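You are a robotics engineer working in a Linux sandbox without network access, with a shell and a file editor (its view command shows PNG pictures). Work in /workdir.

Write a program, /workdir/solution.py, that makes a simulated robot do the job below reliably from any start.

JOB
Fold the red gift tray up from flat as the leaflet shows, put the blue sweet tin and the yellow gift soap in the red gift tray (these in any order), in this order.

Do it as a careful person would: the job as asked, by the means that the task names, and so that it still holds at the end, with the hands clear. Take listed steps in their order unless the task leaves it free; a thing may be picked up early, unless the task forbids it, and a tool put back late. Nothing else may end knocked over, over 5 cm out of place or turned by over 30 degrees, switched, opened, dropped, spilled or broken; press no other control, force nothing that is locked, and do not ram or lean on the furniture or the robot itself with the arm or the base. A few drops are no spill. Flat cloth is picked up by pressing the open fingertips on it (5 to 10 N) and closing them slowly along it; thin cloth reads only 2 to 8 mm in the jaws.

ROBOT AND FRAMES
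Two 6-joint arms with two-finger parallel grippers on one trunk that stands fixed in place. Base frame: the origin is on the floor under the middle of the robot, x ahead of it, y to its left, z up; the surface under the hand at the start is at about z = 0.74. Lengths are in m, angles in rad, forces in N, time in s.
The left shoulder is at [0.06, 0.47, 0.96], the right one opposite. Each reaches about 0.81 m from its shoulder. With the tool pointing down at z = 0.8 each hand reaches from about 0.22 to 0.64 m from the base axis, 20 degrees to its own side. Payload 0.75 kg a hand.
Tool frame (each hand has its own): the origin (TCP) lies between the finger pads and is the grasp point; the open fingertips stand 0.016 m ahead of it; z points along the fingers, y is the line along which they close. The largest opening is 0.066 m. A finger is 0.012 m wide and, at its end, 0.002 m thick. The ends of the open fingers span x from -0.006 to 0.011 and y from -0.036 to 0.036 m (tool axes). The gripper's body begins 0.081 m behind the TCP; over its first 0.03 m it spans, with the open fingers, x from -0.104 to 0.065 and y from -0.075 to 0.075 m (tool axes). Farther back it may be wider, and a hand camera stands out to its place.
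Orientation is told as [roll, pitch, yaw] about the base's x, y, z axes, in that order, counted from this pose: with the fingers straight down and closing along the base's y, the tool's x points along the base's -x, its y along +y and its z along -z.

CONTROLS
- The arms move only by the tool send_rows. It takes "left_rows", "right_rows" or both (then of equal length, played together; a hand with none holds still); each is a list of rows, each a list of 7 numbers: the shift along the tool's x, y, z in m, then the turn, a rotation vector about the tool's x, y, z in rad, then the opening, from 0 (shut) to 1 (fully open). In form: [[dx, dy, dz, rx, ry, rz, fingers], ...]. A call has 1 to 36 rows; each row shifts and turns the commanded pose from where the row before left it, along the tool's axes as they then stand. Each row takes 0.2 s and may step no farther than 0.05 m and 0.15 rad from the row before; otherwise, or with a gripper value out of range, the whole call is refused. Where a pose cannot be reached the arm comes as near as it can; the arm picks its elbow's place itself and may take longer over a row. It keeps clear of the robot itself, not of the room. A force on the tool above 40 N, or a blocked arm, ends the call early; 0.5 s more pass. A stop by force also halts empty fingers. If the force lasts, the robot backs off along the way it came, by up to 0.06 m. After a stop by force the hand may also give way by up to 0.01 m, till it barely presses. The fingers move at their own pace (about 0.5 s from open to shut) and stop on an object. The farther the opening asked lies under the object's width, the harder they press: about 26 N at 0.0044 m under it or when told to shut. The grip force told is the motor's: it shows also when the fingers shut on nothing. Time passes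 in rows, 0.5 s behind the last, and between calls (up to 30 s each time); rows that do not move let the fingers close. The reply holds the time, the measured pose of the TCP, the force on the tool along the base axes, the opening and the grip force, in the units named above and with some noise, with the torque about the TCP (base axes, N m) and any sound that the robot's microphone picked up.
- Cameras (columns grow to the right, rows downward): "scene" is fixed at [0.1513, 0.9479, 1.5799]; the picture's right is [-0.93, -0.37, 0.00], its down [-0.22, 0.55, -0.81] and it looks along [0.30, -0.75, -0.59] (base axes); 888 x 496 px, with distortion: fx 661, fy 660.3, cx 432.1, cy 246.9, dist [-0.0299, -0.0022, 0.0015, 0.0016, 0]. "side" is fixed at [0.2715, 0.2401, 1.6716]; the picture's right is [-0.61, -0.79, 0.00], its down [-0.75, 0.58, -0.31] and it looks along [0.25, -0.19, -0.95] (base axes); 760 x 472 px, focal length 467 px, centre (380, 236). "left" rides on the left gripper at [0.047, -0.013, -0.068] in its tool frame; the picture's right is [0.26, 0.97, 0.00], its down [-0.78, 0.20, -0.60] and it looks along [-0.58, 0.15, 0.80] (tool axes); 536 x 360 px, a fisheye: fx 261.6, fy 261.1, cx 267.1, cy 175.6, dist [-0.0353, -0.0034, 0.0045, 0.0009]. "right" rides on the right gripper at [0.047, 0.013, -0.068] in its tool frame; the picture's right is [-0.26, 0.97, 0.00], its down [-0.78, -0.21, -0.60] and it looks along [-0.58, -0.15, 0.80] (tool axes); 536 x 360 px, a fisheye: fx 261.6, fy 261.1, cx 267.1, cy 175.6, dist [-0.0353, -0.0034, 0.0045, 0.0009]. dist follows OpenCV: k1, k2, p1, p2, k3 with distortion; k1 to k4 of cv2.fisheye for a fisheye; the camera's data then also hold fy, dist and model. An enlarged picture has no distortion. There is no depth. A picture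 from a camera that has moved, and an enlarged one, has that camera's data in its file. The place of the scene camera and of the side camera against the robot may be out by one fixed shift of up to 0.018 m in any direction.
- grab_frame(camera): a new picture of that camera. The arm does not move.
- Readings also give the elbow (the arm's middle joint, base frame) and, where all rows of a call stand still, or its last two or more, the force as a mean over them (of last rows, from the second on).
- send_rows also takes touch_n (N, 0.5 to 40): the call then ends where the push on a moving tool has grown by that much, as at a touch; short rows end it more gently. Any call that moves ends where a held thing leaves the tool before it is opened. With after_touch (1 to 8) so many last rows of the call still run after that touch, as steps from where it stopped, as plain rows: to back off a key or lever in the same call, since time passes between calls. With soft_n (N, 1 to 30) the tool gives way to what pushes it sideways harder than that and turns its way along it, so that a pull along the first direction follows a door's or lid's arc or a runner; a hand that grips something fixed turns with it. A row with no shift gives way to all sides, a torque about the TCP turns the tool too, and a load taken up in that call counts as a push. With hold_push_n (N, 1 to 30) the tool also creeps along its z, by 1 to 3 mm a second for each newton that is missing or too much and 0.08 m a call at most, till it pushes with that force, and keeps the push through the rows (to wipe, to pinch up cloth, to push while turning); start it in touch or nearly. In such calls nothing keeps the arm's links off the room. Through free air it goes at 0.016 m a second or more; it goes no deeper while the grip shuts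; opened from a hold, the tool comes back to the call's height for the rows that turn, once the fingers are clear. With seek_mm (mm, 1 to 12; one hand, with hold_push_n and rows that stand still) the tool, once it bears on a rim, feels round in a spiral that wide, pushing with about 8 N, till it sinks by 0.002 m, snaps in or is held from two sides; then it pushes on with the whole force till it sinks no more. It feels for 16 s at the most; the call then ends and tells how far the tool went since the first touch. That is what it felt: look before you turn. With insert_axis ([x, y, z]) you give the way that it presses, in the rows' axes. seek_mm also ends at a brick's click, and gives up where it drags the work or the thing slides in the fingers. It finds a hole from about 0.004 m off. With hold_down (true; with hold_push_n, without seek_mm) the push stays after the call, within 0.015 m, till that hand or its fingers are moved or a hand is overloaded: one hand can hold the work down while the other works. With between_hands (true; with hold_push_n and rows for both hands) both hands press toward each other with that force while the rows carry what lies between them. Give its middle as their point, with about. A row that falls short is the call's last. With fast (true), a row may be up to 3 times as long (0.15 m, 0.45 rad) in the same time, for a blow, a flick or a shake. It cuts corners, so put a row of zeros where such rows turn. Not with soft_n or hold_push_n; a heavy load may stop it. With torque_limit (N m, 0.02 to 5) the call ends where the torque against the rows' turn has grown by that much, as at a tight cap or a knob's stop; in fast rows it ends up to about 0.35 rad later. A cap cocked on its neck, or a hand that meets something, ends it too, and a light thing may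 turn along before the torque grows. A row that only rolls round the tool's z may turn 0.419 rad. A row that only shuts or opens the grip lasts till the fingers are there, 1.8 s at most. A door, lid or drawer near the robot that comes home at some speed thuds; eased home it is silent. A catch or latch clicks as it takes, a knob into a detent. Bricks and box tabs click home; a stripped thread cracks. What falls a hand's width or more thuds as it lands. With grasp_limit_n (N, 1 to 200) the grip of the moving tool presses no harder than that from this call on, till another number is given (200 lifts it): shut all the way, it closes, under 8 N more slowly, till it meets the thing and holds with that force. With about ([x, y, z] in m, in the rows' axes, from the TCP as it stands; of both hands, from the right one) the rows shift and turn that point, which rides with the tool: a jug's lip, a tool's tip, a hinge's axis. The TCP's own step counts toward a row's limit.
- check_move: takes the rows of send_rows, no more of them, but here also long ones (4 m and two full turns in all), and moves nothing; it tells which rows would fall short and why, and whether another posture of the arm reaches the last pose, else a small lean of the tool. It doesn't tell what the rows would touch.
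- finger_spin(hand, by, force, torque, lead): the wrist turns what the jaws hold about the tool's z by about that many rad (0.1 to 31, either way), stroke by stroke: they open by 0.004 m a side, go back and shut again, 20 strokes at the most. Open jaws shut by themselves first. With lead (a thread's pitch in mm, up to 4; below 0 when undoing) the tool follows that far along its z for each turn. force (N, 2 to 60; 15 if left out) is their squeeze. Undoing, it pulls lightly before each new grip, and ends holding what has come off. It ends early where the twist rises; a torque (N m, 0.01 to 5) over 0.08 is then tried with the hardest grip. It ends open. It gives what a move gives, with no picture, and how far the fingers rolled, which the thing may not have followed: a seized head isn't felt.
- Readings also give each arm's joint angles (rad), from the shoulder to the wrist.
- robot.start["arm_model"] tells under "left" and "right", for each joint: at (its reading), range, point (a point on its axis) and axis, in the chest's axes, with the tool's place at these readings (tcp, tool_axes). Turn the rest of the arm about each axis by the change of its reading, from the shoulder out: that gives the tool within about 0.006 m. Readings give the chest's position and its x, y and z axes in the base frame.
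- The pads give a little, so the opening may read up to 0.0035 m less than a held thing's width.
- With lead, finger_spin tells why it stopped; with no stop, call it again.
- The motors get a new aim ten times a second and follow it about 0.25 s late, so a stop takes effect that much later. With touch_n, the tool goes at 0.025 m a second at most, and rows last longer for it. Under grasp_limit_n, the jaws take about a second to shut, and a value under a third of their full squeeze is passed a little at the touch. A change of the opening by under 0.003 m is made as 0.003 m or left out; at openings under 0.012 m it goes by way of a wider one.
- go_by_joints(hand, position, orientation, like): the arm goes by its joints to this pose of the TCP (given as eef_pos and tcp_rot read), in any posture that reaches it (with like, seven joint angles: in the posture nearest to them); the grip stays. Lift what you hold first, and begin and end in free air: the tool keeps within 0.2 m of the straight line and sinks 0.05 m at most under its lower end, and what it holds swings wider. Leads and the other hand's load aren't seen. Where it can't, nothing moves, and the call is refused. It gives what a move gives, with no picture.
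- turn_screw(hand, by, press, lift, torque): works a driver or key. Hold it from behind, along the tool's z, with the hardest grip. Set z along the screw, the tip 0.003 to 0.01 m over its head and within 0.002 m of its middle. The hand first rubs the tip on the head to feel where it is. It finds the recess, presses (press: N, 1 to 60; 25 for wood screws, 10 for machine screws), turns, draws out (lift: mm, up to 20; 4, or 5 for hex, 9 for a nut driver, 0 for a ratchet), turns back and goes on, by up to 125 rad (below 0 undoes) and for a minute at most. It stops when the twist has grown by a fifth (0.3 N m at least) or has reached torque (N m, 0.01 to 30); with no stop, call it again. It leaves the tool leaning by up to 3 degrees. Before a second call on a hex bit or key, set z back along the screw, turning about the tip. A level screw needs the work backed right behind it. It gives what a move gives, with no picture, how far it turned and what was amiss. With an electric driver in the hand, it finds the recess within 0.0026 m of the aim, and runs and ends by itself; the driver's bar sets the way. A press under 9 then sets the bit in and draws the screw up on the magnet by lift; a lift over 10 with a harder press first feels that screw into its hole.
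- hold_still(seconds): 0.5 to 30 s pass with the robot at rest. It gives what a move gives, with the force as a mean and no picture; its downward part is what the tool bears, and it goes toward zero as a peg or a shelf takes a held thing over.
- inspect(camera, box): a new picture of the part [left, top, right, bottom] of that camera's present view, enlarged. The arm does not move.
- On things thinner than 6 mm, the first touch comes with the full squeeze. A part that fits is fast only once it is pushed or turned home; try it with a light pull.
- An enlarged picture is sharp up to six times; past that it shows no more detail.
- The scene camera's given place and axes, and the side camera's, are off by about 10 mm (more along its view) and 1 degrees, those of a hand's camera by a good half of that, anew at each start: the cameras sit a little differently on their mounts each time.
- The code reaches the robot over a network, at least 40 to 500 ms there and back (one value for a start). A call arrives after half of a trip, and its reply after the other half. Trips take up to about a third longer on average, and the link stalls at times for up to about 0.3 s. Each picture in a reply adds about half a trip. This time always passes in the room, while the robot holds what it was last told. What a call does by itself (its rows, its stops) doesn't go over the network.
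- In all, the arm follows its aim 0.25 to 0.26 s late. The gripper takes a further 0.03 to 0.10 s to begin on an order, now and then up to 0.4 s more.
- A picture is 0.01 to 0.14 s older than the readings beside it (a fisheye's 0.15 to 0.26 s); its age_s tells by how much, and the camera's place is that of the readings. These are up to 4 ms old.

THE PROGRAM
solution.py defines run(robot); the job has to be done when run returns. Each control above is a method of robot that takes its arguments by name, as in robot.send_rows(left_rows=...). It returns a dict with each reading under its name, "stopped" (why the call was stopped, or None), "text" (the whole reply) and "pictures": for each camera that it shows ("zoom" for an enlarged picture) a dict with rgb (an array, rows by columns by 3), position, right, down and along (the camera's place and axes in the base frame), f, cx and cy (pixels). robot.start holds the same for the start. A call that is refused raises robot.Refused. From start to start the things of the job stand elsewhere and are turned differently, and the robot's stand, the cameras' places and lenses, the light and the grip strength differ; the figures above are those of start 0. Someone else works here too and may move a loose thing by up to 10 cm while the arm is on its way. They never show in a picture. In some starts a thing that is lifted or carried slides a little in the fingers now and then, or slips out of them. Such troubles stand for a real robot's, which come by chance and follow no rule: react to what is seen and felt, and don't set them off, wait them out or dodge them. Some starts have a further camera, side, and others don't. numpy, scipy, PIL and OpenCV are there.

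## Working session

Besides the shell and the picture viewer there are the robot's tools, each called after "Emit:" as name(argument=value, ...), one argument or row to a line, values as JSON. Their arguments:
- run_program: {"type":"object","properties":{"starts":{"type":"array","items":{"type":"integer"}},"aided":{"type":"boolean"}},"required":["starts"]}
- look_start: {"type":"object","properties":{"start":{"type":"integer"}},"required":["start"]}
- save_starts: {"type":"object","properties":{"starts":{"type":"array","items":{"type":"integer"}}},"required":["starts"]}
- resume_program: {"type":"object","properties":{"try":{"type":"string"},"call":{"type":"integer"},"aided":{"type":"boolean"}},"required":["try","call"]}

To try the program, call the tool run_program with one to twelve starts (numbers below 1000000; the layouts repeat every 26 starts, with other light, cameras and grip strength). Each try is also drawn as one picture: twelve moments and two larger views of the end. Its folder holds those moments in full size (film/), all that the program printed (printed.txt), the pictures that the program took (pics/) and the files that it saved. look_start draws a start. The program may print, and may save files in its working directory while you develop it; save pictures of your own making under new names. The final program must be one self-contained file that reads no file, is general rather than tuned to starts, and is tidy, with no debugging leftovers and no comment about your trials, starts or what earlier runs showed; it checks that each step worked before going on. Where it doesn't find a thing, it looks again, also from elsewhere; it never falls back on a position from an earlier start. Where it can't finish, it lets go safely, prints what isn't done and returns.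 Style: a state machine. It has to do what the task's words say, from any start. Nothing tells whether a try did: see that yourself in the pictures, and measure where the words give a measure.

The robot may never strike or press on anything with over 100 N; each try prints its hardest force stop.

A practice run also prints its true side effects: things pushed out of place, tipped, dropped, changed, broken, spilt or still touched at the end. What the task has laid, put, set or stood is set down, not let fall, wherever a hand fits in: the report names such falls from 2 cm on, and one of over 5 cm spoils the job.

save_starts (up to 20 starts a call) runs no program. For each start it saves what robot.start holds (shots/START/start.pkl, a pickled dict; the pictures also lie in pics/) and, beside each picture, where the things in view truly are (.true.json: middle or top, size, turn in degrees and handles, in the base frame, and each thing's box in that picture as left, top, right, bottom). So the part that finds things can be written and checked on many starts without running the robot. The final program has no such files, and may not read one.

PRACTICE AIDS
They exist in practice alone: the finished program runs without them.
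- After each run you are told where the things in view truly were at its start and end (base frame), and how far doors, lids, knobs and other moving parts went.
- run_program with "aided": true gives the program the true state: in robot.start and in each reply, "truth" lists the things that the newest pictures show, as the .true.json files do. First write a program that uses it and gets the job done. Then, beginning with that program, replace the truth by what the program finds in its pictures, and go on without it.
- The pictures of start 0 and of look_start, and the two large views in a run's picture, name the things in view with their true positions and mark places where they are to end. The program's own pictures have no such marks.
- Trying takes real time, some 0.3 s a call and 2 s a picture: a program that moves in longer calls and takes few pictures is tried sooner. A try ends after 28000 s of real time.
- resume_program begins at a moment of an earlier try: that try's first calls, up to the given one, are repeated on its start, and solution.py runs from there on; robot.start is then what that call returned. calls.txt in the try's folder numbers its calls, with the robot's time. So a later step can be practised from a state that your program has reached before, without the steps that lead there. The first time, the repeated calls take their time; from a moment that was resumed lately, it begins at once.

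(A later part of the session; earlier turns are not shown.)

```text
truly, parts that move: red gift tray right back ear turns from 90 (shut) to 0 (open) degrees: 0 at the start, 0 to 149.3 on the way, 89.6 at the end; red gift tray left outer wall turns from 90 (shut) to 0 (open) degrees: 0 at the start, -3.4 to 90.5 on the way, 89.5 at the end; red gift tray left wall top turns from 90 (shut) to 0 (open) degrees: 0 at the start, -0.2 to 104.1 on the way, 87.2 at the end; red gift tray left inner wall turns from 90 (shut) to 0 (open) degrees: 0 at the start, 0 to 108.8 on the way, 93.1 at the end; red gift tray left back ear turns from 90 (shut) to 0 (open) degrees: 0 at the start, 0 to 149.5 on the way, 89.6 at the end; red gift tray right outer wall turns from 90 (shut) to 0 (open) degrees: 0 at the start, 0 to 90.5 on the way, 89.5 at the end; red gift tray right wall top turns from 90 (shut) to 0 (open) degrees: 0 at the start, -0.1 to 103.9 on the way, 87 at the end; red gift tray back wall turns from 90 (shut) to 0 (open) degrees: 0 at the start, 0 to 127.6 on the way, 89.1 at the end

start 16: the program ran to its end; ended at 898 s after 336 calls; force stops 0; side effects: none; picture: runs/075_start16/film.png
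truly, at the start (base frame, m): red gift tray middle [0.378, 0.065, 0.741], turned -79.0 degrees; blue sweet tin middle [0.32, 0.31, 0.76], turned 40.0 degrees; red gift tray inside top [0.382, 0.066, 0.742], turned -79.0 degrees; yellow gift soap middle [0.533, -0.311, 0.756], turned -126.0 degrees; red gift tray left outer wall middle [0.353, 0.195, 0.741], turned to 0.0 degrees (shut 90.0, open 0.0); red gift tray left wall top middle [0.348, 0.222, 0.741], turned to 0.0 degrees (shut 90.0, open 0.0); red gift tray left back ear middle [0.446, 0.216, 0.741], turned to 0.0 degrees (shut 90.0, open 0.0); red gift tray left inner wall middle [0.342, 0.25, 0.741], turned to 0.0 degrees (shut 90.0, open 0.0); red gift tray right front ear middle [0.31, -0.086, 0.741], turned to 0.0 degrees (shut 90.0, open 0.0); red gift tray left front ear middle [0.258, 0.18, 0.741], turned to 0.0 degrees (shut 90.0, open 0.0); red gift tray right inner wall middle [0.414, -0.12, 0.741], turned to 0.0 degrees (shut 90.0, open 0.0); red gift tray right wall top middle [0.408, -0.092, 0.741], turned to 0.0 degrees (shut 90.0, open 0.0); red gift tray back wall middle [0.473, 0.083, 0.741], turned to 0.0 degrees (shut 90.0, open 0.0); red gift tray right outer wall middle [0.403, -0.065, 0.741], turned to 0.0 degrees (shut 90.0, open 0.0); red gift tray front wall middle [0.283, 0.047, 0.741], turned to 0.0 degrees (shut 90.0, open 0.0); red gift tray right back ear middle [0.497, -0.049, 0.741], turned to 0.0 degrees (shut 90.0, open 0.0)
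truly, at the end (base frame, m): red gift tray middle [0.385, -0.014, 0.741], turned -90.0 degrees; blue sweet tin middle [0.384, 0.035, 0.762], turned -2.0 degrees; red gift tray inside top [0.389, -0.014, 0.742], turned -90.0 degrees; yellow gift soap middle [0.387, -0.064, 0.758], turned -90.0 degrees; red gift tray right wall top middle [0.386, -0.118, 0.793], turned to 87.3 degrees (shut 90.0, open 0.0); red gift tray right front ear middle [0.346, -0.118, 0.766], turned to 89.6 degrees (shut 90.0, open 0.0); red gift tray right outer wall middle [0.386, -0.12, 0.767], turned to 89.5 degrees (shut 90.0, open 0.0); red gift tray left wall top middle [0.384, 0.089, 0.793], turned to 87.2 degrees (shut 90.0, open 0.0); red gift tray right inner wall middle [0.386, -0.115, 0.768], turned to 92.1 degrees (shut 90.0, open 0.0); red gift tray left front ear middle [0.345, 0.089, 0.766], turned to 89.6 degrees (shut 90.0, open 0.0); red gift tray left outer wall middle [0.384, 0.092, 0.767], turned to 89.5 degrees (shut 90.0, open 0.0); red gift tray right back ear middle [0.425, -0.118, 0.766], turned to 89.6 degrees (shut 90.0, open 0.0); red gift tray left inner wall middle [0.384, 0.087, 0.768], turned to 92.3 degrees (shut 90.0, open 0.0); red gift tray left back ear middle [0.424, 0.09, 0.766], turned to 89.6 degrees (shut 90.0, open 0.0); red gift tray front wall middle [0.314, -0.015, 0.767], turned to 89.5 degrees (shut 90.0, open 0.0); red gift tray back wall middle [0.456, -0.014, 0.767], turned to 89.4 degrees (shut 90.0, open 0.0)
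truly, parts that move: red gift tray left outer wall turns from 90 (shut) to 0 (open) degrees: 0 at the start, 0 to 90.5 on the way, 89.5 at the end; red gift tray left wall top turns from 90 (shut) to 0 (open) degrees: 0 at the start, -0.2 to 103.8 on the way, 87.2 at the end; red gift tray left back ear turns from 90 (shut) to 0 (open) degrees: 0 at the start, -16.8 to 148.8 on the way, 89.6 at the end; red gift tray left inner wall turns from 90 (shut) to 0 (open) degrees: 0 at the start, 0 to 106.7 on the way, 92.3 at the end; red gift tray right front ear turns from 90 (shut) to 0 (open) degrees: 0 at the start, 0 to 149 on the way, 89.6 at the end; red gift tray left front ear turns from 90 (shut) to 0 (open) degrees: 0 at the start, -0.8 to 148.8 on the way, 89.6 at the end; red gift tray right inner wall turns from 90 (shut) to 0 (open) degrees: 0 at the start, 0 to 104.8 on the way, 92.1 at the end; red gift tray right wall top turns from 90 (shut) to 0 (open) degrees: 0 at the start, -0.2 to 103.9 on the way, 87.3 at the end

start 18: the program ran to its end; ended at 878 s after 346 calls; force stops 0; side effects: none; picture: runs/075_start18/film.png
truly, at the start (base frame, m): red gift tray middle [0.496, -0.023, 0.741], turned -99.0 degrees; blue sweet tin middle [0.486, 0.326, 0.76], turned -68.0 degrees; red gift tray inside top [0.5, -0.023, 0.742], turned -99.0 degrees; yellow gift soap middle [0.374, -0.319, 0.756], turned 101.0 degrees; red gift tray left front ear middle [0.423, 0.125, 0.741], turned to 0.0 degrees (shut 90.0, open 0.0); red gift tray front wall middle [0.4, -0.008, 0.741], turned to 0.0 degrees (shut 90.0, open 0.0); red gift tray left outer wall middle [0.516, 0.108, 0.741], turned to 0.0 degrees (shut 90.0, open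 0.0); red gift tray left wall top middle [0.521, 0.136, 0.741], turned to 0.0 degrees (shut 90.0, open 0.0); red gift tray left inner wall middle [0.525, 0.163, 0.741], turned to 0.0 degrees (shut 90.0, open 0.0); red gift tray right front ear middle [0.381, -0.142, 0.741], turned to 0.0 degrees (shut 90.0, open 0.0); red gift tray right wall top middle [0.472, -0.181, 0.741], turned to 0.0 degrees (shut 90.0, open 0.0); red gift tray right inner wall middle [0.468, -0.209, 0.741], turned to 0.0 degrees (shut 90.0, open 0.0); red gift tray right outer wall middle [0.476, -0.153, 0.741], turned to 0.0 degrees (shut 90.0, open 0.0); red gift tray left back ear middle [0.611, 0.096, 0.741], turned to 0.0 degrees (shut 90.0, open 0.0); red gift tray back wall middle [0.592, -0.038, 0.741], turned to -0.0 degrees (shut 90.0, open 0.0); red gift tray right back ear middle [0.57, -0.171, 0.741], turned to 0.0 degrees (shut 90.0, open 0.0)
truly, at the end (base frame, m): red gift tray middle [0.387, -0.013, 0.741], turned -91.0 degrees; blue sweet tin middle [0.387, 0.035, 0.762], turned -146.0 degrees; red gift tray inside top [0.391, -0.013, 0.742], turned -91.0 degrees; yellow gift soap middle [0.387, -0.063, 0.758], turned 89.0 degrees; red gift tray right wall top middle [0.386, -0.117, 0.793], turned to 87.2 degrees (shut 90.0, open 0.0); red gift tray right outer wall middle [0.386, -0.119, 0.767], turned to 89.5 degrees (shut 90.0, open 0.0); red gift tray left wall top middle [0.388, 0.09, 0.793], turned to 87.2 degrees (shut 90.0, open 0.0); red gift tray right inner wall middle [0.386, -0.115, 0.768], turned to 93.1 degrees (shut 90.0, open 0.0); red gift tray left front ear middle [0.349, 0.091, 0.766], turned to 89.6 degrees (shut 90.0, open 0.0); red gift tray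 left outer wall middle [0.389, 0.093, 0.767], turned to 89.5 degrees (shut 90.0, open 0.0); red gift tray right back ear middle [0.425, -0.117, 0.766], turned to 89.6 degrees (shut 90.0, open 0.0); red gift tray left inner wall middle [0.388, 0.088, 0.768], turned to 92.0 degrees (shut 90.0, open 0.0); red gift tray left back ear middle [0.428, 0.09, 0.766], turned to 89.6 degrees (shut 90.0, open 0.0); red gift tray front wall middle [0.316, -0.012, 0.767], turned to 89.2 degrees (shut 90.0, open 0.0); red gift tray back wall middle [0.458, -0.014, 0.767], turned to 89.3 degrees (shut 90.0, open 0.0); ring pad middle [0.38, 0.555, 0.758], turned -90.0 degrees
truly, parts that move: red gift tray left front ear turns from 90 (shut) to 0 (open) degrees: 0 at the start, -1.2 to 148.9 on the way, 89.6 at the end; red gift tray front wall turns from 90 (shut) to 0 (open) degrees: 0 at the start, 0 to 127.4 on the way, 89.2 at the end; red gift tray left outer wall turns from 90 (shut) to 0 (open) degrees: 0 at the start, 0 to 90.5 on the way, 89.5 at the end; red gift tray left wall top turns from 90 (shut) to 0 (open) degrees: 0 at the start, -0.1 to 104 on the way, 87.2 at the end; red gift tray left inner wall turns from 90 (shut) to 0 (open) degrees: 0 at the start, 0 to 107 on the way, 92 at the end; red gift tray right front ear turns from 90 (shut) to 0 (open) degrees: 0 at the start, 0 to 149.2 on the way, 89.6 at the end; red gift tray right wall top turns from 90 (shut) to 0 (open) degrees: 0 at the start, -0.2 to 104.2 on the way, 87.2 at the end; red gift tray right inner wall turns from 90 (shut) to 0 (open) degrees: 0 at the start, 0 to 108.7 on the way, 93.1 at the end

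start 19: the program ran to its end; ended at 974 s after 360 calls; force stops 0; side effects: none; picture: runs/075_start19/film.png
truly, at the start (base frame, m): red gift tray middle [0.443, 0.082, 0.741], turned -120.0 degrees; blue sweet tin middle [0.425, 0.378, 0.76], turned 69.0 degrees; red gift tray inside top [0.446, 0.08, 0.742], turned -120.0 degrees; yellow gift soap middle [0.454, -0.305, 0.756], turned 8.0 degrees; red gift tray right inner wall middle [0.348, -0.08, 0.741], turned to 0.0 degrees (shut 90.0, open 0.0); red gift tray right wall top middle [0.362, -0.056, 0.741], turned to 0.0 degrees (shut 90.0, open 0.0); red gift tray right outer wall middle [0.377, -0.032, 0.741], turned to 0.0 degrees (shut 90.0, open 0.0); red gift tray left front ear middle [0.428, 0.247, 0.741], turned to 0.0 degrees (shut 90.0, open 0.0); red gift tray right front ear middle [0.292, 0.014, 0.741], turned to 0.0 degrees (shut 90.0, open 0.0); red gift tray right back ear middle [0.458, -0.082, 0.741], turned to 0.0 degrees (shut 90.0, open 0.0); red gift tray left wall top middle [0.524, 0.221, 0.741], turned to 0.0 degrees (shut 90.0, open 0.0); red gift tray left outer wall middle [0.509, 0.196, 0.741], turned to 0.0 degrees (shut 90.0, open 0.0); red gift tray left inner wall middle [0.538, 0.245, 0.741], turned to 0.0 degrees (shut 90.0, open 0.0); red gift tray front wall middle [0.359, 0.131, 0.741], turned to 0.0 degrees (shut 90.0, open 0.0); red gift tray left back ear middle [0.594, 0.151, 0.741], turned to 0.0 degrees (shut 90.0, open 0.0); red gift tray back wall middle [0.527, 0.034, 0.741], turned to 0.0 degrees (shut 90.0, open 0.0)
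truly, at the end (base frame, m): red gift tray middle [0.391, -0.011, 0.741], turned -90.0 degrees; blue sweet tin middle [0.393, 0.036, 0.762], turned 8.0 degrees; red gift tray inside top [0.395, -0.011, 0.742], turned -90.0 degrees; yellow gift soap middle [0.393, -0.06, 0.758], turned 90.0 degrees; red gift tray right wall top middle [0.39, -0.115, 0.793], turned to 87.2 degrees (shut 90.0, open 0.0); red gift tray right front ear middle [0.35, -0.114, 0.766], turned to 89.6 degrees (shut 90.0, open 0.0); red gift tray left wall top middle [0.392, 0.093, 0.793], turned to 87.1 degrees (shut 90.0, open 0.0); red gift tray right outer wall middle [0.39, -0.117, 0.767], turned to 89.5 degrees (shut 90.0, open 0.0); red gift tray right inner wall middle [0.39, -0.112, 0.768], turned to 92.6 degrees (shut 90.0, open 0.0); red gift tray left front ear middle [0.352, 0.093, 0.766], turned to 89.6 degrees (shut 90.0, open 0.0); red gift tray left outer wall middle [0.392, 0.095, 0.767], turned to 89.5 degrees (shut 90.0, open 0.0); red gift tray left inner wall middle [0.392, 0.09, 0.768], turned to 92.9 degrees (shut 90.0, open 0.0); red gift tray right back ear middle [0.43, -0.115, 0.766], turned to 89.6 degrees (shut 90.0, open 0.0); red gift tray left back ear middle [0.431, 0.092, 0.766], turned to 89.6 degrees (shut 90.0, open 0.0); red gift tray front wall middle [0.319, -0.01, 0.767], turned to 89.2 degrees (shut 90.0, open 0.0); red gift tray back wall middle [0.462, -0.011, 0.767], turned to 89.4 degrees (shut 90.0, open 0.0)
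truly, parts that move: red gift tray right inner wall turns from 90 (shut) to 0 (open) degrees: 0 at the start, 0 to 105.6 on the way, 92.6 at the end; red gift tray right wall top turns from 90 (shut) to 0 (open) degrees: 0 at the start, -0.2 to 104 on the way, 87.2 at the end; red gift tray right outer wall turns from 90 (shut) to 0 (open) degrees: 0 at the start, 0 to 90.5 on the way, 89.5 at the end; red gift tray left front ear turns from 90 (shut) to 0 (open) degrees: 0 at the start, -0.2 to 149.8 on the way, 89.6 at the end; red gift tray right front ear turns from 90 (shut) to 0 (open) degrees: 0 at the start, -0.3 to 149.5 on the way, 89.6 at the end; red gift tray right back ear turns from 90 (shut) to 0 (open) degrees: 0 at the start, -17.6 to 149.2 on the way, 89.6 at the end; red gift tray left wall top turns from 90 (shut) to 0 (open) degrees: 0 at the start, -0.2 to 103.7 on the way, 87.1 at the end; red gift tray left outer wall turns from 90 (shut) to 0 (open) degrees: 0 at the start, 0 to 90.5 on the way, 89.5 at the end

start 20: the program ran to its end; ended at 906 s after 351 calls; force stops 0; side effects: none; picture: runs/075_start20/film.png
truly, at the start (base frame, m): red gift tray middle [0.435, -0.052, 0.741], turned -108.0 degrees; blue sweet tin middle [0.473, 0.297, 0.76], turned 161.0 degrees; red gift tray inside top [0.439, -0.053, 0.742], turned -108.0 degrees; yellow gift soap middle [0.55, -0.261, 0.756], turned 65.0 degrees; red gift tray right wall top middle [0.385, -0.204, 0.741], turned to 0.0 degrees (shut 90.0, open 0.0); red gift tray right outer wall middle [0.394, -0.177, 0.741], turned to 0.0 degrees (shut 90.0, open 0.0); red gift tray right inner wall middle [0.376, -0.231, 0.741], turned to 0.0 degrees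 (shut 90.0, open 0.0); red gift tray right front ear middle [0.302, -0.15, 0.741], turned to 0.0 degrees (shut 90.0, open 0.0); red gift tray right back ear middle [0.483, -0.21, 0.741], turned to 0.0 degrees (shut 90.0, open 0.0); red gift tray front wall middle [0.343, -0.021, 0.741], turned to 0.0 degrees (shut 90.0, open 0.0); red gift tray back wall middle [0.527, -0.082, 0.741], turned to 0.0 degrees (shut 90.0, open 0.0); red gift tray left front ear middle [0.387, 0.106, 0.741], turned to 0.0 degrees (shut 90.0, open 0.0); red gift tray left outer wall middle [0.477, 0.073, 0.741], turned to 0.0 degrees (shut 90.0, open 0.0); red gift tray left wall top middle [0.485, 0.1, 0.741], turned to 0.0 degrees (shut 90.0, open 0.0); red gift tray left inner wall middle [0.494, 0.127, 0.741], turned to 0.0 degrees (shut 90.0, open 0.0); red gift tray left back ear middle [0.568, 0.046, 0.741], turned to 0.0 degrees (shut 90.0, open 0.0)
truly, at the end (base frame, m): red gift tray middle [0.387, -0.014, 0.741], turned -92.0 degrees; blue sweet tin middle [0.391, 0.034, 0.762], turned 108.0 degrees; red gift tray inside top [0.391, -0.014, 0.742], turned -92.0 degrees; yellow gift soap middle [0.385, -0.061, 0.758], turned 87.0 degrees; red gift tray right wall top middle [0.383, -0.117, 0.793], turned to 87.2 degrees (shut 90.0, open 0.0); red gift tray right front ear middle [0.343, -0.115, 0.766], turned to 89.6 degrees (shut 90.0, open 0.0); red gift tray right outer wall middle [0.383, -0.119, 0.767], turned to 89.5 degrees (shut 90.0, open 0.0); red gift tray right inner wall middle [0.383, -0.115, 0.768], turned to 93.1 degrees (shut 90.0, open 0.0); red gift tray left wall top middle [0.392, 0.09, 0.793], turned to 87.2 degrees (shut 90.0, open 0.0); red gift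 tray right back ear middle [0.422, -0.119, 0.766], turned to 89.6 degrees (shut 90.0, open 0.0); red gift tray left front ear middle [0.352, 0.092, 0.766], turned to 89.6 degrees (shut 90.0, open 0.0); red gift tray left outer wall middle [0.392, 0.092, 0.767], turned to 89.5 degrees (shut 90.0, open 0.0); red gift tray left inner wall middle [0.391, 0.087, 0.768], turned to 92.0 degrees (shut 90.0, open 0.0); red gift tray left back ear middle [0.431, 0.088, 0.766], turned to 89.6 degrees (shut 90.0, open 0.0); red gift tray front wall middle [0.316, -0.011, 0.767], turned to 89.1 degrees (shut 90.0, open 0.0); red gift tray back wall middle [0.458, -0.016, 0.767], turned to 89.4 degrees (shut 90.0, open 0.0)
truly, parts that move: red gift tray right wall top turns from 90 (shut) to 0 (open) degrees: 0 at the start, -0.2 to 103.9 on the way, 87.2 at the end; red gift tray right outer wall turns from 90 (shut) to 0 (open) degrees: 0 at the start, -0.6 to 90.5 on the way, 89.5 at the end; red gift tray right inner wall turns from 90 (shut) to 0 (open) degrees: 0 at the start, 0 to 107.6 on the way, 93.1 at the end; red gift tray right front ear turns from 90 (shut) to 0 (open) degrees: 0 at the start, -0.7 to 148.9 on the way, 89.6 at the end; red gift tray right back ear turns from 90 (shut) to 0 (open) degrees: 0 at the start, -10.2 to 149.7 on the way, 89.6 at the end; red gift tray front wall turns from 90 (shut) to 0 (open) degrees: 0 at the start, 0 to 127.1 on the way, 89.1 at the end; red gift tray back wall turns from 90 (shut) to 0 (open) degrees: 0 at the start, 0 to 141.2 on the way, 89.4 at the end; red gift tray left front ear turns from 90 (shut) to 0 (open) degrees: 0 at the start, 0 to 150.5 on the way, 89.6 at the end

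start 21: the program ran to its end; ended at 843 s after 346 calls; force stops 0; side effects: none; picture: runs/075_start21/film.png
truly, at the start (base frame, m): red gift tray middle [0.458, -0.027, 0.741], turned 78.0 degrees; blue sweet tin middle [0.501, 0.298, 0.76], turned -115.0 degrees; red gift tray inside top [0.454, -0.026, 0.742], turned 78.0 degrees; yellow gift soap middle [0.572, -0.307, 0.756], turned -117.0 degrees; red gift tray left inner wall middle [0.419, -0.211, 0.741], turned to 0.0 degrees (shut 90.0, open 0.0); red gift tray left wall top middle [0.425, -0.184, 0.741], turned to 0.0 degrees (shut 90.0, open 0.0); red gift tray left back ear middle [0.337, -0.14, 0.741], turned to 0.0 degrees (shut 90.0, open 0.0); red gift tray left outer wall middle [0.431, -0.156, 0.741], turned to 0.0 degrees (shut 90.0, open 0.0); red gift tray left front ear middle [0.524, -0.179, 0.741], turned to 0.0 degrees (shut 90.0, open 0.0); red gift tray back wall middle [0.363, -0.007, 0.741], turned to 0.0 degrees (shut 90.0, open 0.0); red gift tray right back ear middle [0.392, 0.125, 0.741], turned to 0.0 degrees (shut 90.0, open 0.0); red gift tray front wall middle [0.553, -0.047, 0.741], turned to 0.0 degrees (shut 90.0, open 0.0); red gift tray right outer wall middle [0.485, 0.102, 0.741], turned to 0.0 degrees (shut 90.0, open 0.0); red gift tray right wall top middle [0.491, 0.13, 0.741], turned to 0.0 degrees (shut 90.0, open 0.0); red gift tray right inner wall middle [0.497, 0.157, 0.741], turned to 0.0 degrees (shut 90.0, open 0.0); red gift tray right front ear middle [0.579, 0.086, 0.741], turned to 0.0 degrees (shut 90.0, open 0.0)
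truly, at the end (base frame, m): red gift tray middle [0.386, -0.013, 0.741], turned 90.0 degrees; blue sweet tin middle [0.386, 0.033, 0.762], turned -167.0 degrees; red gift tray inside top [0.382, -0.013, 0.742], turned 90.0 degrees; yellow gift soap middle [0.387, -0.062, 0.758], turned -90.0 degrees; red gift tray left wall top middle [0.387, -0.117, 0.793], turned to 87.2 degrees (shut 90.0, open 0.0); red gift tray left back ear middle [0.348, -0.117, 0.766], turned to 89.6 degrees (shut 90.0, open 0.0); red gift tray left outer wall middle [0.387, -0.119, 0.767], turned to 89.5 degrees (shut 90.0, open 0.0); red gift tray left inner wall middle [0.387, -0.114, 0.768], turned to 92.9 degrees (shut 90.0, open 0.0); red gift tray right wall top middle [0.385, 0.091, 0.793], turned to 87.1 degrees (shut 90.0, open 0.0); red gift tray right back ear middle [0.346, 0.09, 0.766], turned to 89.6 degrees (shut 90.0, open 0.0); red gift tray left front ear middle [0.427, -0.116, 0.766], turned to 89.6 degrees (shut 90.0, open 0.0); red gift tray right outer wall middle [0.385, 0.093, 0.767], turned to 89.5 degrees (shut 90.0, open 0.0); red gift tray right inner wall middle [0.385, 0.088, 0.768], turned to 93.0 degrees (shut 90.0, open 0.0); red gift tray right front ear middle [0.425, 0.091, 0.766], turned to 89.6 degrees (shut 90.0, open 0.0); red gift tray back wall middle [0.315, -0.014, 0.767], turned to 89.2 degrees (shut 90.0, open 0.0); red gift tray front wall middle [0.458, -0.013, 0.767], turned to 89.4 degrees (shut 90.0, open 0.0)
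truly, parts that move: red gift tray left inner wall turns from 90 (shut) to 0 (open) degrees: 0 at the start, 0 to 106.3 on the way, 92.9 at the end; red gift tray left wall top turns from 90 (shut) to 0 (open) degrees: 0 at the start, -0.1 to 104.1 on the way, 87.2 at the end; red gift tray left back ear turns from 90 (shut) to 0 (open) degrees: 0 at the start, -0.6 to 148.9 on the way, 89.6 at the end; red gift tray left outer wall turns from 90 (shut) to 0 (open) degrees: 0 at the start, -0.1 to 90.5 on the way, 89.5 at the end; red gift tray left front ear turns from 90 (shut) to 0 (open) degrees: 0 at the start, -14.5 to 148 on the way, 89.6 at the end; red gift tray back wall turns from 90 (shut) to 0 (open) degrees: 0 at the start, 0 to 128.1 on the way, 89.2 at the end; red gift tray right back ear turns from 90 (shut) to 0 (open) degrees: 0 at the start, -0.7 to 149.7 on the way, 89.6 at the end; red gift tray front wall turns from 90 (shut) to 0 (open) degrees: 0 at the start, 0 to 143.7 on the way, 89.4 at the end

start 22: the program ran to its end; ended at 837 s after 355 calls; force stops 0; side effects: none; picture: runs/075_start22/film.png
truly, at the start (base frame, m): red gift tray middle [0.43, 0.105, 0.741], turned 102.0 degrees; blue sweet tin middle [0.422, 0.409, 0.76], turned -16.0 degrees; red gift tray inside top [0.426, 0.104, 0.742], turned 102.0 degrees; yellow gift soap middle [0.392, -0.262, 0.756], turned 162.0 degrees; red gift tray right wall top middle [0.397, 0.262, 0.741], turned to 0.0 degrees (shut 90.0, open 0.0); red gift tray right inner wall middle [0.391, 0.289, 0.741], turned to 0.0 degrees (shut 90.0, open 0.0); red gift tray right outer wall middle [0.403, 0.234, 0.741], turned to 0.0 degrees (shut 90.0, open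 0.0); red gift tray right front ear middle [0.495, 0.257, 0.741], turned to 0.0 degrees (shut 90.0, open 0.0); red gift tray right back ear middle [0.308, 0.217, 0.741], turned to 0.0 degrees (shut 90.0, open 0.0); red gift tray left back ear middle [0.364, -0.047, 0.741], turned to 0.0 degrees (shut 90.0, open 0.0); red gift tray front wall middle [0.525, 0.125, 0.741], turned to 0.0 degrees (shut 90.0, open 0.0); red gift tray back wall middle [0.335, 0.085, 0.741], turned to 0.0 degrees (shut 90.0, open 0.0); red gift tray left wall top middle [0.463, -0.052, 0.741], turned to 0.0 degrees (shut 90.0, open 0.0); red gift tray left outer wall middle [0.457, -0.024, 0.741], turned to 0.0 degrees (shut 90.0, open 0.0); red gift tray left inner wall middle [0.469, -0.079, 0.741], turned to 0.0 degrees (shut 90.0, open 0.0); red gift tray left front ear middle [0.551, -0.007, 0.741], turned to 0.0 degrees (shut 90.0, open 0.0)
truly, at the end (base frame, m): red gift tray middle [0.388, -0.011, 0.741], turned 89.0 degrees; blue sweet tin middle [0.388, 0.033, 0.762], turned -82.0 degrees; red gift tray inside top [0.384, -0.011, 0.742], turned 89.0 degrees; yellow gift soap middle [0.387, -0.064, 0.758], turned -91.0 degrees; red gift tray left wall top middle [0.387, -0.114, 0.793], turned to 87.3 degrees (shut 90.0, open 0.0); red gift tray left back ear middle [0.347, -0.114, 0.766], turned to 89.6 degrees (shut 90.0, open 0.0); red gift tray left outer wall middle [0.387, -0.117, 0.767], turned to 89.5 degrees (shut 90.0, open 0.0); red gift tray left inner wall middle [0.387, -0.112, 0.768], turned to 92.9 degrees (shut 90.0, open 0.0); red gift tray right wall top middle [0.388, 0.093, 0.793], turned to 87.2 degrees (shut 90.0, open 0.0); red gift tray right back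 ear middle [0.349, 0.093, 0.766], turned to 89.6 degrees (shut 90.0, open 0.0); red gift tray left front ear middle [0.426, -0.115, 0.766], turned to 89.6 degrees (shut 90.0, open 0.0); red gift tray right outer wall middle [0.388, 0.095, 0.767], turned to 89.5 degrees (shut 90.0, open 0.0); red gift tray right inner wall middle [0.388, 0.09, 0.768], turned to 92.0 degrees (shut 90.0, open 0.0); red gift tray right front ear middle [0.428, 0.093, 0.766], turned to 89.6 degrees (shut 90.0, open 0.0); red gift tray back wall middle [0.316, -0.01, 0.767], turned to 89.1 degrees (shut 90.0, open 0.0); red gift tray front wall middle [0.459, -0.011, 0.767], turned to 89.3 degrees (shut 90.0, open 0.0)
truly, parts that move: red gift tray right wall top turns from 90 (shut) to 0 (open) degrees: 0 at the start, -0.2 to 104 on the way, 87.2 at the end; red gift tray right inner wall turns from 90 (shut) to 0 (open) degrees: 0 at the start, 0 to 104.7 on the way, 92 at the end; red gift tray right outer wall turns from 90 (shut) to 0 (open) degrees: 0 at the start, 0 to 90.5 on the way, 89.5 at the end; red gift tray right front ear turns from 90 (shut) to 0 (open) degrees: 0 at the start, -13.5 to 148.6 on the way, 89.6 at the end; red gift tray right back ear turns from 90 (shut) to 0 (open) degrees: 0 at the start, 0 to 149.8 on the way, 89.6 at the end; red gift tray left back ear turns from 90 (shut) to 0 (open) degrees: 0 at the start, -0.4 to 149.4 on the way, 89.6 at the end; red gift tray front wall turns from 90 (shut) to 0 (open) degrees: 0 at the start, 0 to 144.2 on the way, 89.3 at the end; red gift tray back wall turns from 90 (shut) to 0 (open) degrees: 0 at the start, 0 to 127.8 on the way, 89.1 at the end

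start 23: the program ran to its end; ended at 845 s after 331 calls; force stops 0; side effects: none; picture: runs/075_start23/film.png
truly, at the start (base frame, m): red gift tray middle [0.464, 0.036, 0.741], turned 103.0 degrees; blue sweet tin middle [0.606, 0.354, 0.76], turned 102.0 degrees; red gift tray inside top [0.46, 0.035, 0.742], turned 103.0 degrees; yellow gift soap middle [0.452, -0.261, 0.756], turned -130.0 degrees; red gift tray left back ear middle [0.401, -0.118, 0.741], turned to 0.0 degrees (shut 90.0, open 0.0); red gift tray left inner wall middle [0.506, -0.148, 0.741], turned to 0.0 degrees (shut 90.0, open 0.0); red gift tray left wall top middle [0.5, -0.121, 0.741], turned to 0.0 degrees (shut 90.0, open 0.0); red gift tray left outer wall middle [0.494, -0.093, 0.741], turned to 0.0 degrees (shut 90.0, open 0.0); red gift tray back wall middle [0.369, 0.014, 0.741], turned to 0.0 degrees (shut 90.0, open 0.0); red gift tray left front ear middle [0.588, -0.074, 0.741], turned to 0.0 degrees (shut 90.0, open 0.0); red gift tray right inner wall middle [0.421, 0.219, 0.741], turned to 0.0 degrees (shut 90.0, open 0.0); red gift tray right back ear middle [0.34, 0.146, 0.741], turned to 0.0 degrees (shut 90.0, open 0.0); red gift tray right wall top middle [0.428, 0.192, 0.741], turned to 0.0 degrees (shut 90.0, open 0.0); red gift tray right outer wall middle [0.434, 0.164, 0.741], turned to 0.0 degrees (shut 90.0, open 0.0); red gift tray right front ear middle [0.526, 0.189, 0.741], turned to 0.0 degrees (shut 90.0, open 0.0); red gift tray front wall middle [0.558, 0.058, 0.741], turned to 0.0 degrees (shut 90.0, open 0.0)
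truly, at the end (base frame, m): red gift tray middle [0.388, -0.016, 0.741], turned 89.0 degrees; blue sweet tin middle [0.388, 0.032, 0.762], turned 24.0 degrees; red gift tray inside top [0.384, -0.016, 0.742], turned 89.0 degrees; yellow gift soap middle [0.387, -0.065, 0.758], turned -91.0 degrees; red gift tray left wall top middle [0.386, -0.12, 0.793], turned to 87.2 degrees (shut 90.0, open 0.0); red gift tray left back ear middle [0.347, -0.119, 0.766], turned to 89.6 degrees (shut 90.0, open 0.0); red gift tray left outer wall middle [0.386, -0.122, 0.767], turned to 89.5 degrees (shut 90.0, open 0.0); red gift tray left inner wall middle [0.386, -0.117, 0.768], turned to 92.0 degrees (shut 90.0, open 0.0); red gift tray right wall top middle [0.389, 0.088, 0.793], turned to 87.1 degrees (shut 90.0, open 0.0); red gift tray right back ear middle [0.349, 0.088, 0.766], turned to 89.6 degrees (shut 90.0, open 0.0); red gift tray left front ear middle [0.426, -0.12, 0.766], turned to 89.6 degrees (shut 90.0, open 0.0); red gift tray right outer wall middle [0.389, 0.09, 0.767], turned to 89.5 degrees (shut 90.0, open 0.0); red gift tray right inner wall middle [0.389, 0.085, 0.768], turned to 93.0 degrees (shut 90.0, open 0.0); red gift tray right front ear middle [0.429, 0.087, 0.766], turned to 89.6 degrees (shut 90.0, open 0.0); red gift tray back wall middle [0.316, -0.015, 0.767], turned to 89.2 degrees (shut 90.0, open 0.0); red gift tray front wall middle [0.459, -0.017, 0.767], turned to 89.3 degrees (shut 90.0, open 0.0)
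truly, parts that move: red gift tray left back ear turns from 90 (shut) to 0 (open) degrees: 0 at the start, -0.6 to 149 on the way, 89.6 at the end; red gift tray left inner wall turns from 90 (shut) to 0 (open) degrees: 0 at the start, 0 to 107 on the way, 92 at the end; red gift tray left wall top turns from 90 (shut) to 0 (open) degrees: 0 at the start, -0.2 to 103.8 on the way, 87.2 at the end; red gift tray left outer wall turns from 90 (shut) to 0 (open) degrees: 0 at the start, -0.9 to 90.5 on the way, 89.5 at the end; red gift tray back wall turns from 90 (shut) to 0 (open) degrees: 0 at the start, 0 to 127.7 on the way, 89.2 at the end; red gift tray left front ear turns from 90 (shut) to 0 (open) degrees: 0 at the start, -20.2 to 150.2 on the way, 89.6 at the end; red gift tray right inner wall turns from 90 (shut) to 0 (open) degrees: 0 at the start, 0 to 108.8 on the way, 93 at the end; red gift tray right back ear turns from 90 (shut) to 0 (open) degrees: 0 at the start, 0 to 149.5 on the way, 89.6 at the end

start 24: the program ran to its end; ended at 799 s after 333 calls; force stops 0; side effects: none; picture: runs/075_start24/film.png
truly, at the start (base frame, m): red gift tray middle [0.432, 0.044, 0.741], turned 98.0 degrees; blue sweet tin middle [0.612, 0.344, 0.76], turned -50.0 degrees; red gift tray inside top [0.428, 0.043, 0.742], turned 98.0 degrees; yellow gift soap middle [0.473, -0.312, 0.756], turned 78.0 degrees; red gift tray left back ear middle [0.357, -0.104, 0.741], turned to 0.0 degrees (shut 90.0, open 0.0); red gift tray left wall top middle [0.456, -0.115, 0.741], turned to 0.0 degrees (shut 90.0, open 0.0); red gift tray left inner wall middle [0.46, -0.142, 0.741], turned to 0.0 degrees (shut 90.0, open 0.0); red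 gift tray left outer wall middle [0.451, -0.087, 0.741], turned to 0.0 degrees (shut 90.0, open 0.0); red gift tray back wall middle [0.336, 0.029, 0.741], turned to 0.0 degrees (shut 90.0, open 0.0); red gift tray right back ear middle [0.317, 0.163, 0.741], turned to 0.0 degrees (shut 90.0, open 0.0); red gift tray right outer wall middle [0.412, 0.174, 0.741], turned to 0.0 degrees (shut 90.0, open 0.0); red gift tray right wall top middle [0.408, 0.202, 0.741], turned to 0.0 degrees (shut 90.0, open 0.0); red gift tray right inner wall middle [0.404, 0.23, 0.741], turned to 0.0 degrees (shut 90.0, open 0.0); red gift tray left front ear middle [0.546, -0.076, 0.741], turned to 0.0 degrees (shut 90.0, open 0.0); red gift tray right front ear middle [0.506, 0.192, 0.741], turned to 0.0 degrees (shut 90.0, open 0.0); red gift tray front wall middle [0.528, 0.058, 0.741], turned to 0.0 degrees (shut 90.0, open 0.0)
truly, at the end (base frame, m): red gift tray middle [0.389, -0.009, 0.741], turned 90.0 degrees; blue sweet tin middle [0.39, 0.039, 0.762], turned -124.0 degrees; red gift tray inside top [0.385, -0.009, 0.742], turned 90.0 degrees; yellow gift soap middle [0.391, -0.057, 0.758], turned 90.0 degrees; red gift tray left wall top middle [0.389, -0.113, 0.793], turned to 87.2 degrees (shut 90.0, open 0.0); red gift tray left back ear middle [0.35, -0.113, 0.766], turned to 89.6 degrees (shut 90.0, open 0.0); red gift tray left outer wall middle [0.389, -0.115, 0.767], turned to 89.5 degrees (shut 90.0, open 0.0); red gift tray right wall top middle [0.389, 0.095, 0.793], turned to 87.1 degrees (shut 90.0, open 0.0); red gift tray left inner wall middle [0.389, -0.11, 0.768], turned to 92.0 degrees (shut 90.0, open 0.0); red gift tray right back ear middle [0.349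, 0.095, 0.766], turned to 89.6 degrees (shut 90.0, open 0.0); red gift tray right outer wall middle [0.389, 0.097, 0.767], turned to 89.5 degrees (shut 90.0, open 0.0); red gift tray right inner wall middle [0.389, 0.092, 0.768], turned to 92.3 degrees (shut 90.0, open 0.0); red gift tray left front ear middle [0.429, -0.113, 0.766], turned to 89.6 degrees (shut 90.0, open 0.0); red gift tray right front ear middle [0.428, 0.095, 0.766], turned to 89.6 degrees (shut 90.0, open 0.0); red gift tray back wall middle [0.318, -0.009, 0.767], turned to 89.2 degrees (shut 90.0, open 0.0); red gift tray front wall middle [0.46, -0.009, 0.767], turned to 89.3 degrees (shut 90.0, open 0.0)
truly, parts that move: red gift tray left back ear turns from 90 (shut) to 0 (open) degrees: 0 at the start, 0 to 149.3 on the way, 89.6 at the end; red gift tray left wall top turns from 90 (shut) to 0 (open) degrees: 0 at the start, -0.3 to 104.1 on the way, 87.2 at the end; red gift tray left inner wall turns from 90 (shut) to 0 (open) degrees: 0 at the start, 0 to 104.9 on the way, 92 at the end; red gift tray left outer wall turns from 90 (shut) to 0 (open) degrees: 0 at the start, -2.4 to 90.5 on the way, 89.5 at the end; red gift tray back wall turns from 90 (shut) to 0 (open) degrees: 0 at the start, 0 to 127.3 on the way, 89.2 at the end; red gift tray right back ear turns from 90 (shut) to 0 (open) degrees: 0 at the start, -1.5 to 148.9 on the way, 89.6 at the end; red gift tray right outer wall turns from 90 (shut) to 0 (open) degrees: 0 at the start, 0 to 90.5 on the way, 89.5 at the end; red gift tray right wall top turns from 90 (shut) to 0 (open) degrees: 0 at the start, -0.2 to 102 on the way, 87.1 at the end

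start 25: the program ran to its end; ended at 947 s after 353 calls; force stops 1, the hardest at 40 N; side effects: none; picture: runs/075_start25/film.png
truly, at the start (base frame, m): red gift tray middle [0.464, -0.035, 0.741], turned 77.0 degrees; blue sweet tin middle [0.528, 0.317, 0.76], turned -15.0 degrees; red gift tray inside top [0.461, -0.035, 0.742], turned 77.0 degrees; yellow gift soap middle [0.53, -0.327, 0.756], turned 93.0 degrees; red gift tray left back ear middle [0.341, -0.145, 0.741], turned to 0.0 degrees (shut 90.0, open 0.0); red gift tray right back ear middle [0.402, 0.118, 0.741], turned to 0.0 degrees (shut 90.0, open 0.0); red gift tray back wall middle [0.37, -0.013, 0.741], turned to 0.0 degrees (shut 90.0, open 0.0); red gift tray left outer wall middle [0.434, -0.164, 0.741], turned to 0.0 degrees (shut 90.0, open 0.0); red gift tray left wall top middle [0.428, -0.191, 0.741], turned to 0.0 degrees (shut 90.0, open 0.0); red gift tray left inner wall middle [0.421, -0.219, 0.741], turned to 0.0 degrees (shut 90.0, open 0.0); red gift tray right outer wall middle [0.495, 0.093, 0.741], turned to 0.0 degrees (shut 90.0, open 0.0); red gift tray right wall top middle [0.501, 0.121, 0.741], turned to 0.0 degrees (shut 90.0, open 0.0); red gift tray right inner wall middle [0.507, 0.148, 0.741], turned to 0.0 degrees (shut 90.0, open 0.0); red gift tray left front ear middle [0.527, -0.189, 0.741], turned to 0.0 degrees (shut 90.0, open 0.0); red gift tray front wall middle [0.559, -0.058, 0.741], turned to 0.0 degrees (shut 90.0, open 0.0); red gift tray right front ear middle [0.588, 0.074, 0.741], turned to 0.0 degrees (shut 90.0, open 0.0)
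truly, at the end (base frame, m): red gift tray middle [0.392, -0.014, 0.741], turned 89.0 degrees; blue sweet tin middle [0.393, 0.035, 0.762], turned -86.0 degrees; red gift tray inside top [0.388, -0.014, 0.742], turned 89.0 degrees; yellow gift soap middle [0.39, -0.064, 0.758], turned 89.0 degrees; red gift tray left wall top middle [0.391, -0.118, 0.793], turned to 87.6 degrees (shut 90.0, open 0.0); red gift tray left back ear middle [0.351, -0.117, 0.766], turned to 89.6 degrees (shut 90.0, open 0.0); red gift tray left outer wall middle [0.391, -0.12, 0.767], turned to 89.5 degrees (shut 90.0, open 0.0); red gift tray left inner wall middle [0.391, -0.116, 0.768], turned to 92.6 degrees (shut 90.0, open 0.0); red gift tray right wall top middle [0.394, 0.09, 0.793], turned to 87.6 degrees (shut 90.0, open 0.0); red gift tray right back ear middle [0.354, 0.09, 0.766], turned to 89.6 degrees (shut 90.0, open 0.0); red gift tray left front ear middle [0.43, -0.118, 0.766], turned to 89.6 degrees (shut 90.0, open 0.0); red gift tray right outer wall middle [0.394, 0.092, 0.767], turned to 89.5 degrees (shut 90.0, open 0.0); red gift tray right inner wall middle [0.394, 0.087, 0.768], turned to 91.6 degrees (shut 90.0, open 0.0); red gift tray right front ear middle [0.433, 0.089, 0.766], turned to 89.6 degrees (shut 90.0, open 0.0); red gift tray back wall middle [0.321, -0.013, 0.767], turned to 89.2 degrees (shut 90.0, open 0.0); red gift tray front wall middle [0.463, -0.015, 0.767], turned to 89.4 degrees (shut 90.0, open 0.0)
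truly, parts that move: red gift tray left back ear turns from 90 (shut) to 0 (open) degrees: 0 at the start, -0.9 to 148.6 on the way, 89.6 at the end; red gift tray right back ear turns from 90 (shut) to 0 (open) degrees: 0 at the start, 0 to 149.6 on the way, 89.6 at the end; red gift tray back wall turns from 90 (shut) to 0 (open) degrees: 0 at the start, 0 to 127.2 on the way, 89.2 at the end; red gift tray left outer wall turns from 90 (shut) to 0 (open) degrees: 0 at the start, -0.1 to 90.5 on the way, 89.5 at the end; red gift tray left wall top turns from 90 (shut) to 0 (open) degrees: 0 at the start, -0.1 to 103.8 on the way, 87.6 at the end; red gift tray left inner wall turns from 90 (shut) to 0 (open) degrees: 0 at the start, 0 to 108 on the way, 92.6 at the end; red gift tray right outer wall turns from 90 (shut) to 0 (open) degrees: 0 at the start, 0 to 90.5 on the way, 89.5 at the end; red gift tray right wall top turns from 90 (shut) to 0 (open) degrees: 0 at the start, -0.2 to 103.6 on the way, 87.6 at the end
```

```bash
cd /workdir; ./st 075 | grep -v "heard: click, click\|The tray is folded\| END " | tr -d '\n' | sed 's/== /\n== /g; s/  >/\n  >/g; s/  !/\n  !/g' | sed 's/0:calib_c. //; s/fold_e\.//g' | cut -c1-330
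```

```text
== 075_start050:set_a.ygs 67:drag_b.fw 76:drag_b.fw 84:raise_w.fw 
  >raise_wall far wall: the wall is not in the fingers 117:drag_b.fw 125:raise_w.fw 159:raise_w.nw 190:rnw 206:rfw 218:lnw 241:lfw 253:raise_e.l 266:roll_e.l  296:raise_e.r 319:roll_e.r  341:put_i.bst 369:put_i.ygs 
== 075_start150:set_a.ygs 67:drag_b.fw 76:raise_w.fw 113:raise_w.nw 145:rnw 161:rfw 173:lnw 196:lfw 208:raise_e.l 221:roll_e.l  244:raise_e.r 267:roll_e.r  288:put_i.bst 316:put_i.ygs 
== 075_start1550:set_a.bst 67:set_a.ygs 84:drag_b.fw 93:raise_w.fw 130:raise_w.nw 162:rnw 178:rfw 190:lnw 213:lfw 225:raise_e.l 238:roll_e.l  268:raise_e.r 291:roll_e.r  321:put_i.bst 349:put_i.ygs 
== 075_start1650:set_a.bst 68:drag_b.fw 76:raise_w.fw 114:raise_w.nw 146:rnw 162:rfw 174:lnw 197:lfw 209:raise_e.l 220:roll_e.l  242:raise_e.r 265:roll_e.r  287:put_i.bst 315:put_i.ygs 
== 075_start1850:set_a.ygs 67:drag_b.fw 76:raise_w.fw 110:raise_w.nw 142:rnw 158:rfw 170:lnw 193:lfw 205:raise_e.l 218:roll_e.l  246:raise_e.r 269:roll_e.r  298:put_i.bst 326:put_i.ygs 
== 075_start1950:set_a.bst 67:set_a.ygs 84:drag_b.fw 92:raise_w.fw 131:raise_w.nw 162:rnw 178:rfw 190:lnw 213:lfw 225:raise_e.l 238:roll_e.l  267:raise_e.r 290:roll_e.r  312:put_i.bst 340:put_i.ygs 
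== 075_start2050:set_a.bst 67:set_a.ygs 84:drag_b.fw 93:raise_w.fw 130:raise_w.nw 159:rnw 175:rfw 187:lnw 210:lfw 222:raise_e.l 235:roll_e.l  257:raise_e.r 280:roll_e.r  303:put_i.bst 331:put_i.ygs 
== 075_start2150:set_a.bst 68:drag_b.fw 76:raise_w.fw 110:raise_w.nw 144:rnw 160:rfw 172:lnw 195:lfw 207:raise_e.l 220:roll_e.l  250:raise_e.r 273:roll_e.r  296:put_i.bst 324:put_i.ygs 
== 075_start2250:set_a.bst 67:set_a.ygs 85:drag_b.fw 93:raise_w.fw 132:raise_w.nw 164:rnw 180:rfw 192:lnw 215:lfw 227:raise_e.l 240:roll_e.l  262:raise_e.r 285:roll_e.r  307:put_i.bst 335:put_i.ygs 
== 075_start2350:set_a.ygs 67:drag_b.fw 77:raise_w.fw 114:raise_w.nw 143:rnw 159:rfw 171:lnw 194:lfw 206:raise_e.l 217:roll_e.l  239:raise_e.r 262:roll_e.r  283:put_i.bst 311:put_i.ygs 
== 075_start2450:drag_b.fw 58:raise_w.fw 97:raise_w.nw 126:rnw 142:rfw 154:lnw 177:lfw 189:raise_e.l 202:roll_e.l  233:raise_e.r 256:roll_e.r  285:put_i.bst 313:put_i.ygs 
== 075_start2550:drag_b.fw 58:raise_w.fw 
  !71 ['stopped in row 20 (right hand): passed its limit at 40 N 
  >raise_wall far wall: stopped in row 20 (right hand): the force on the tool passed its limit at 40 N  89:drag_b.fw 97:raise_w.fw 128:raise_w.nw 159:rnw 175:rfw 187:lnw 210:lfw 222:raise_e.l 235:roll_e.l  258:raise_e.r 281:roll_e.r  303:put_i.bst 333:put_i.ygs 
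```

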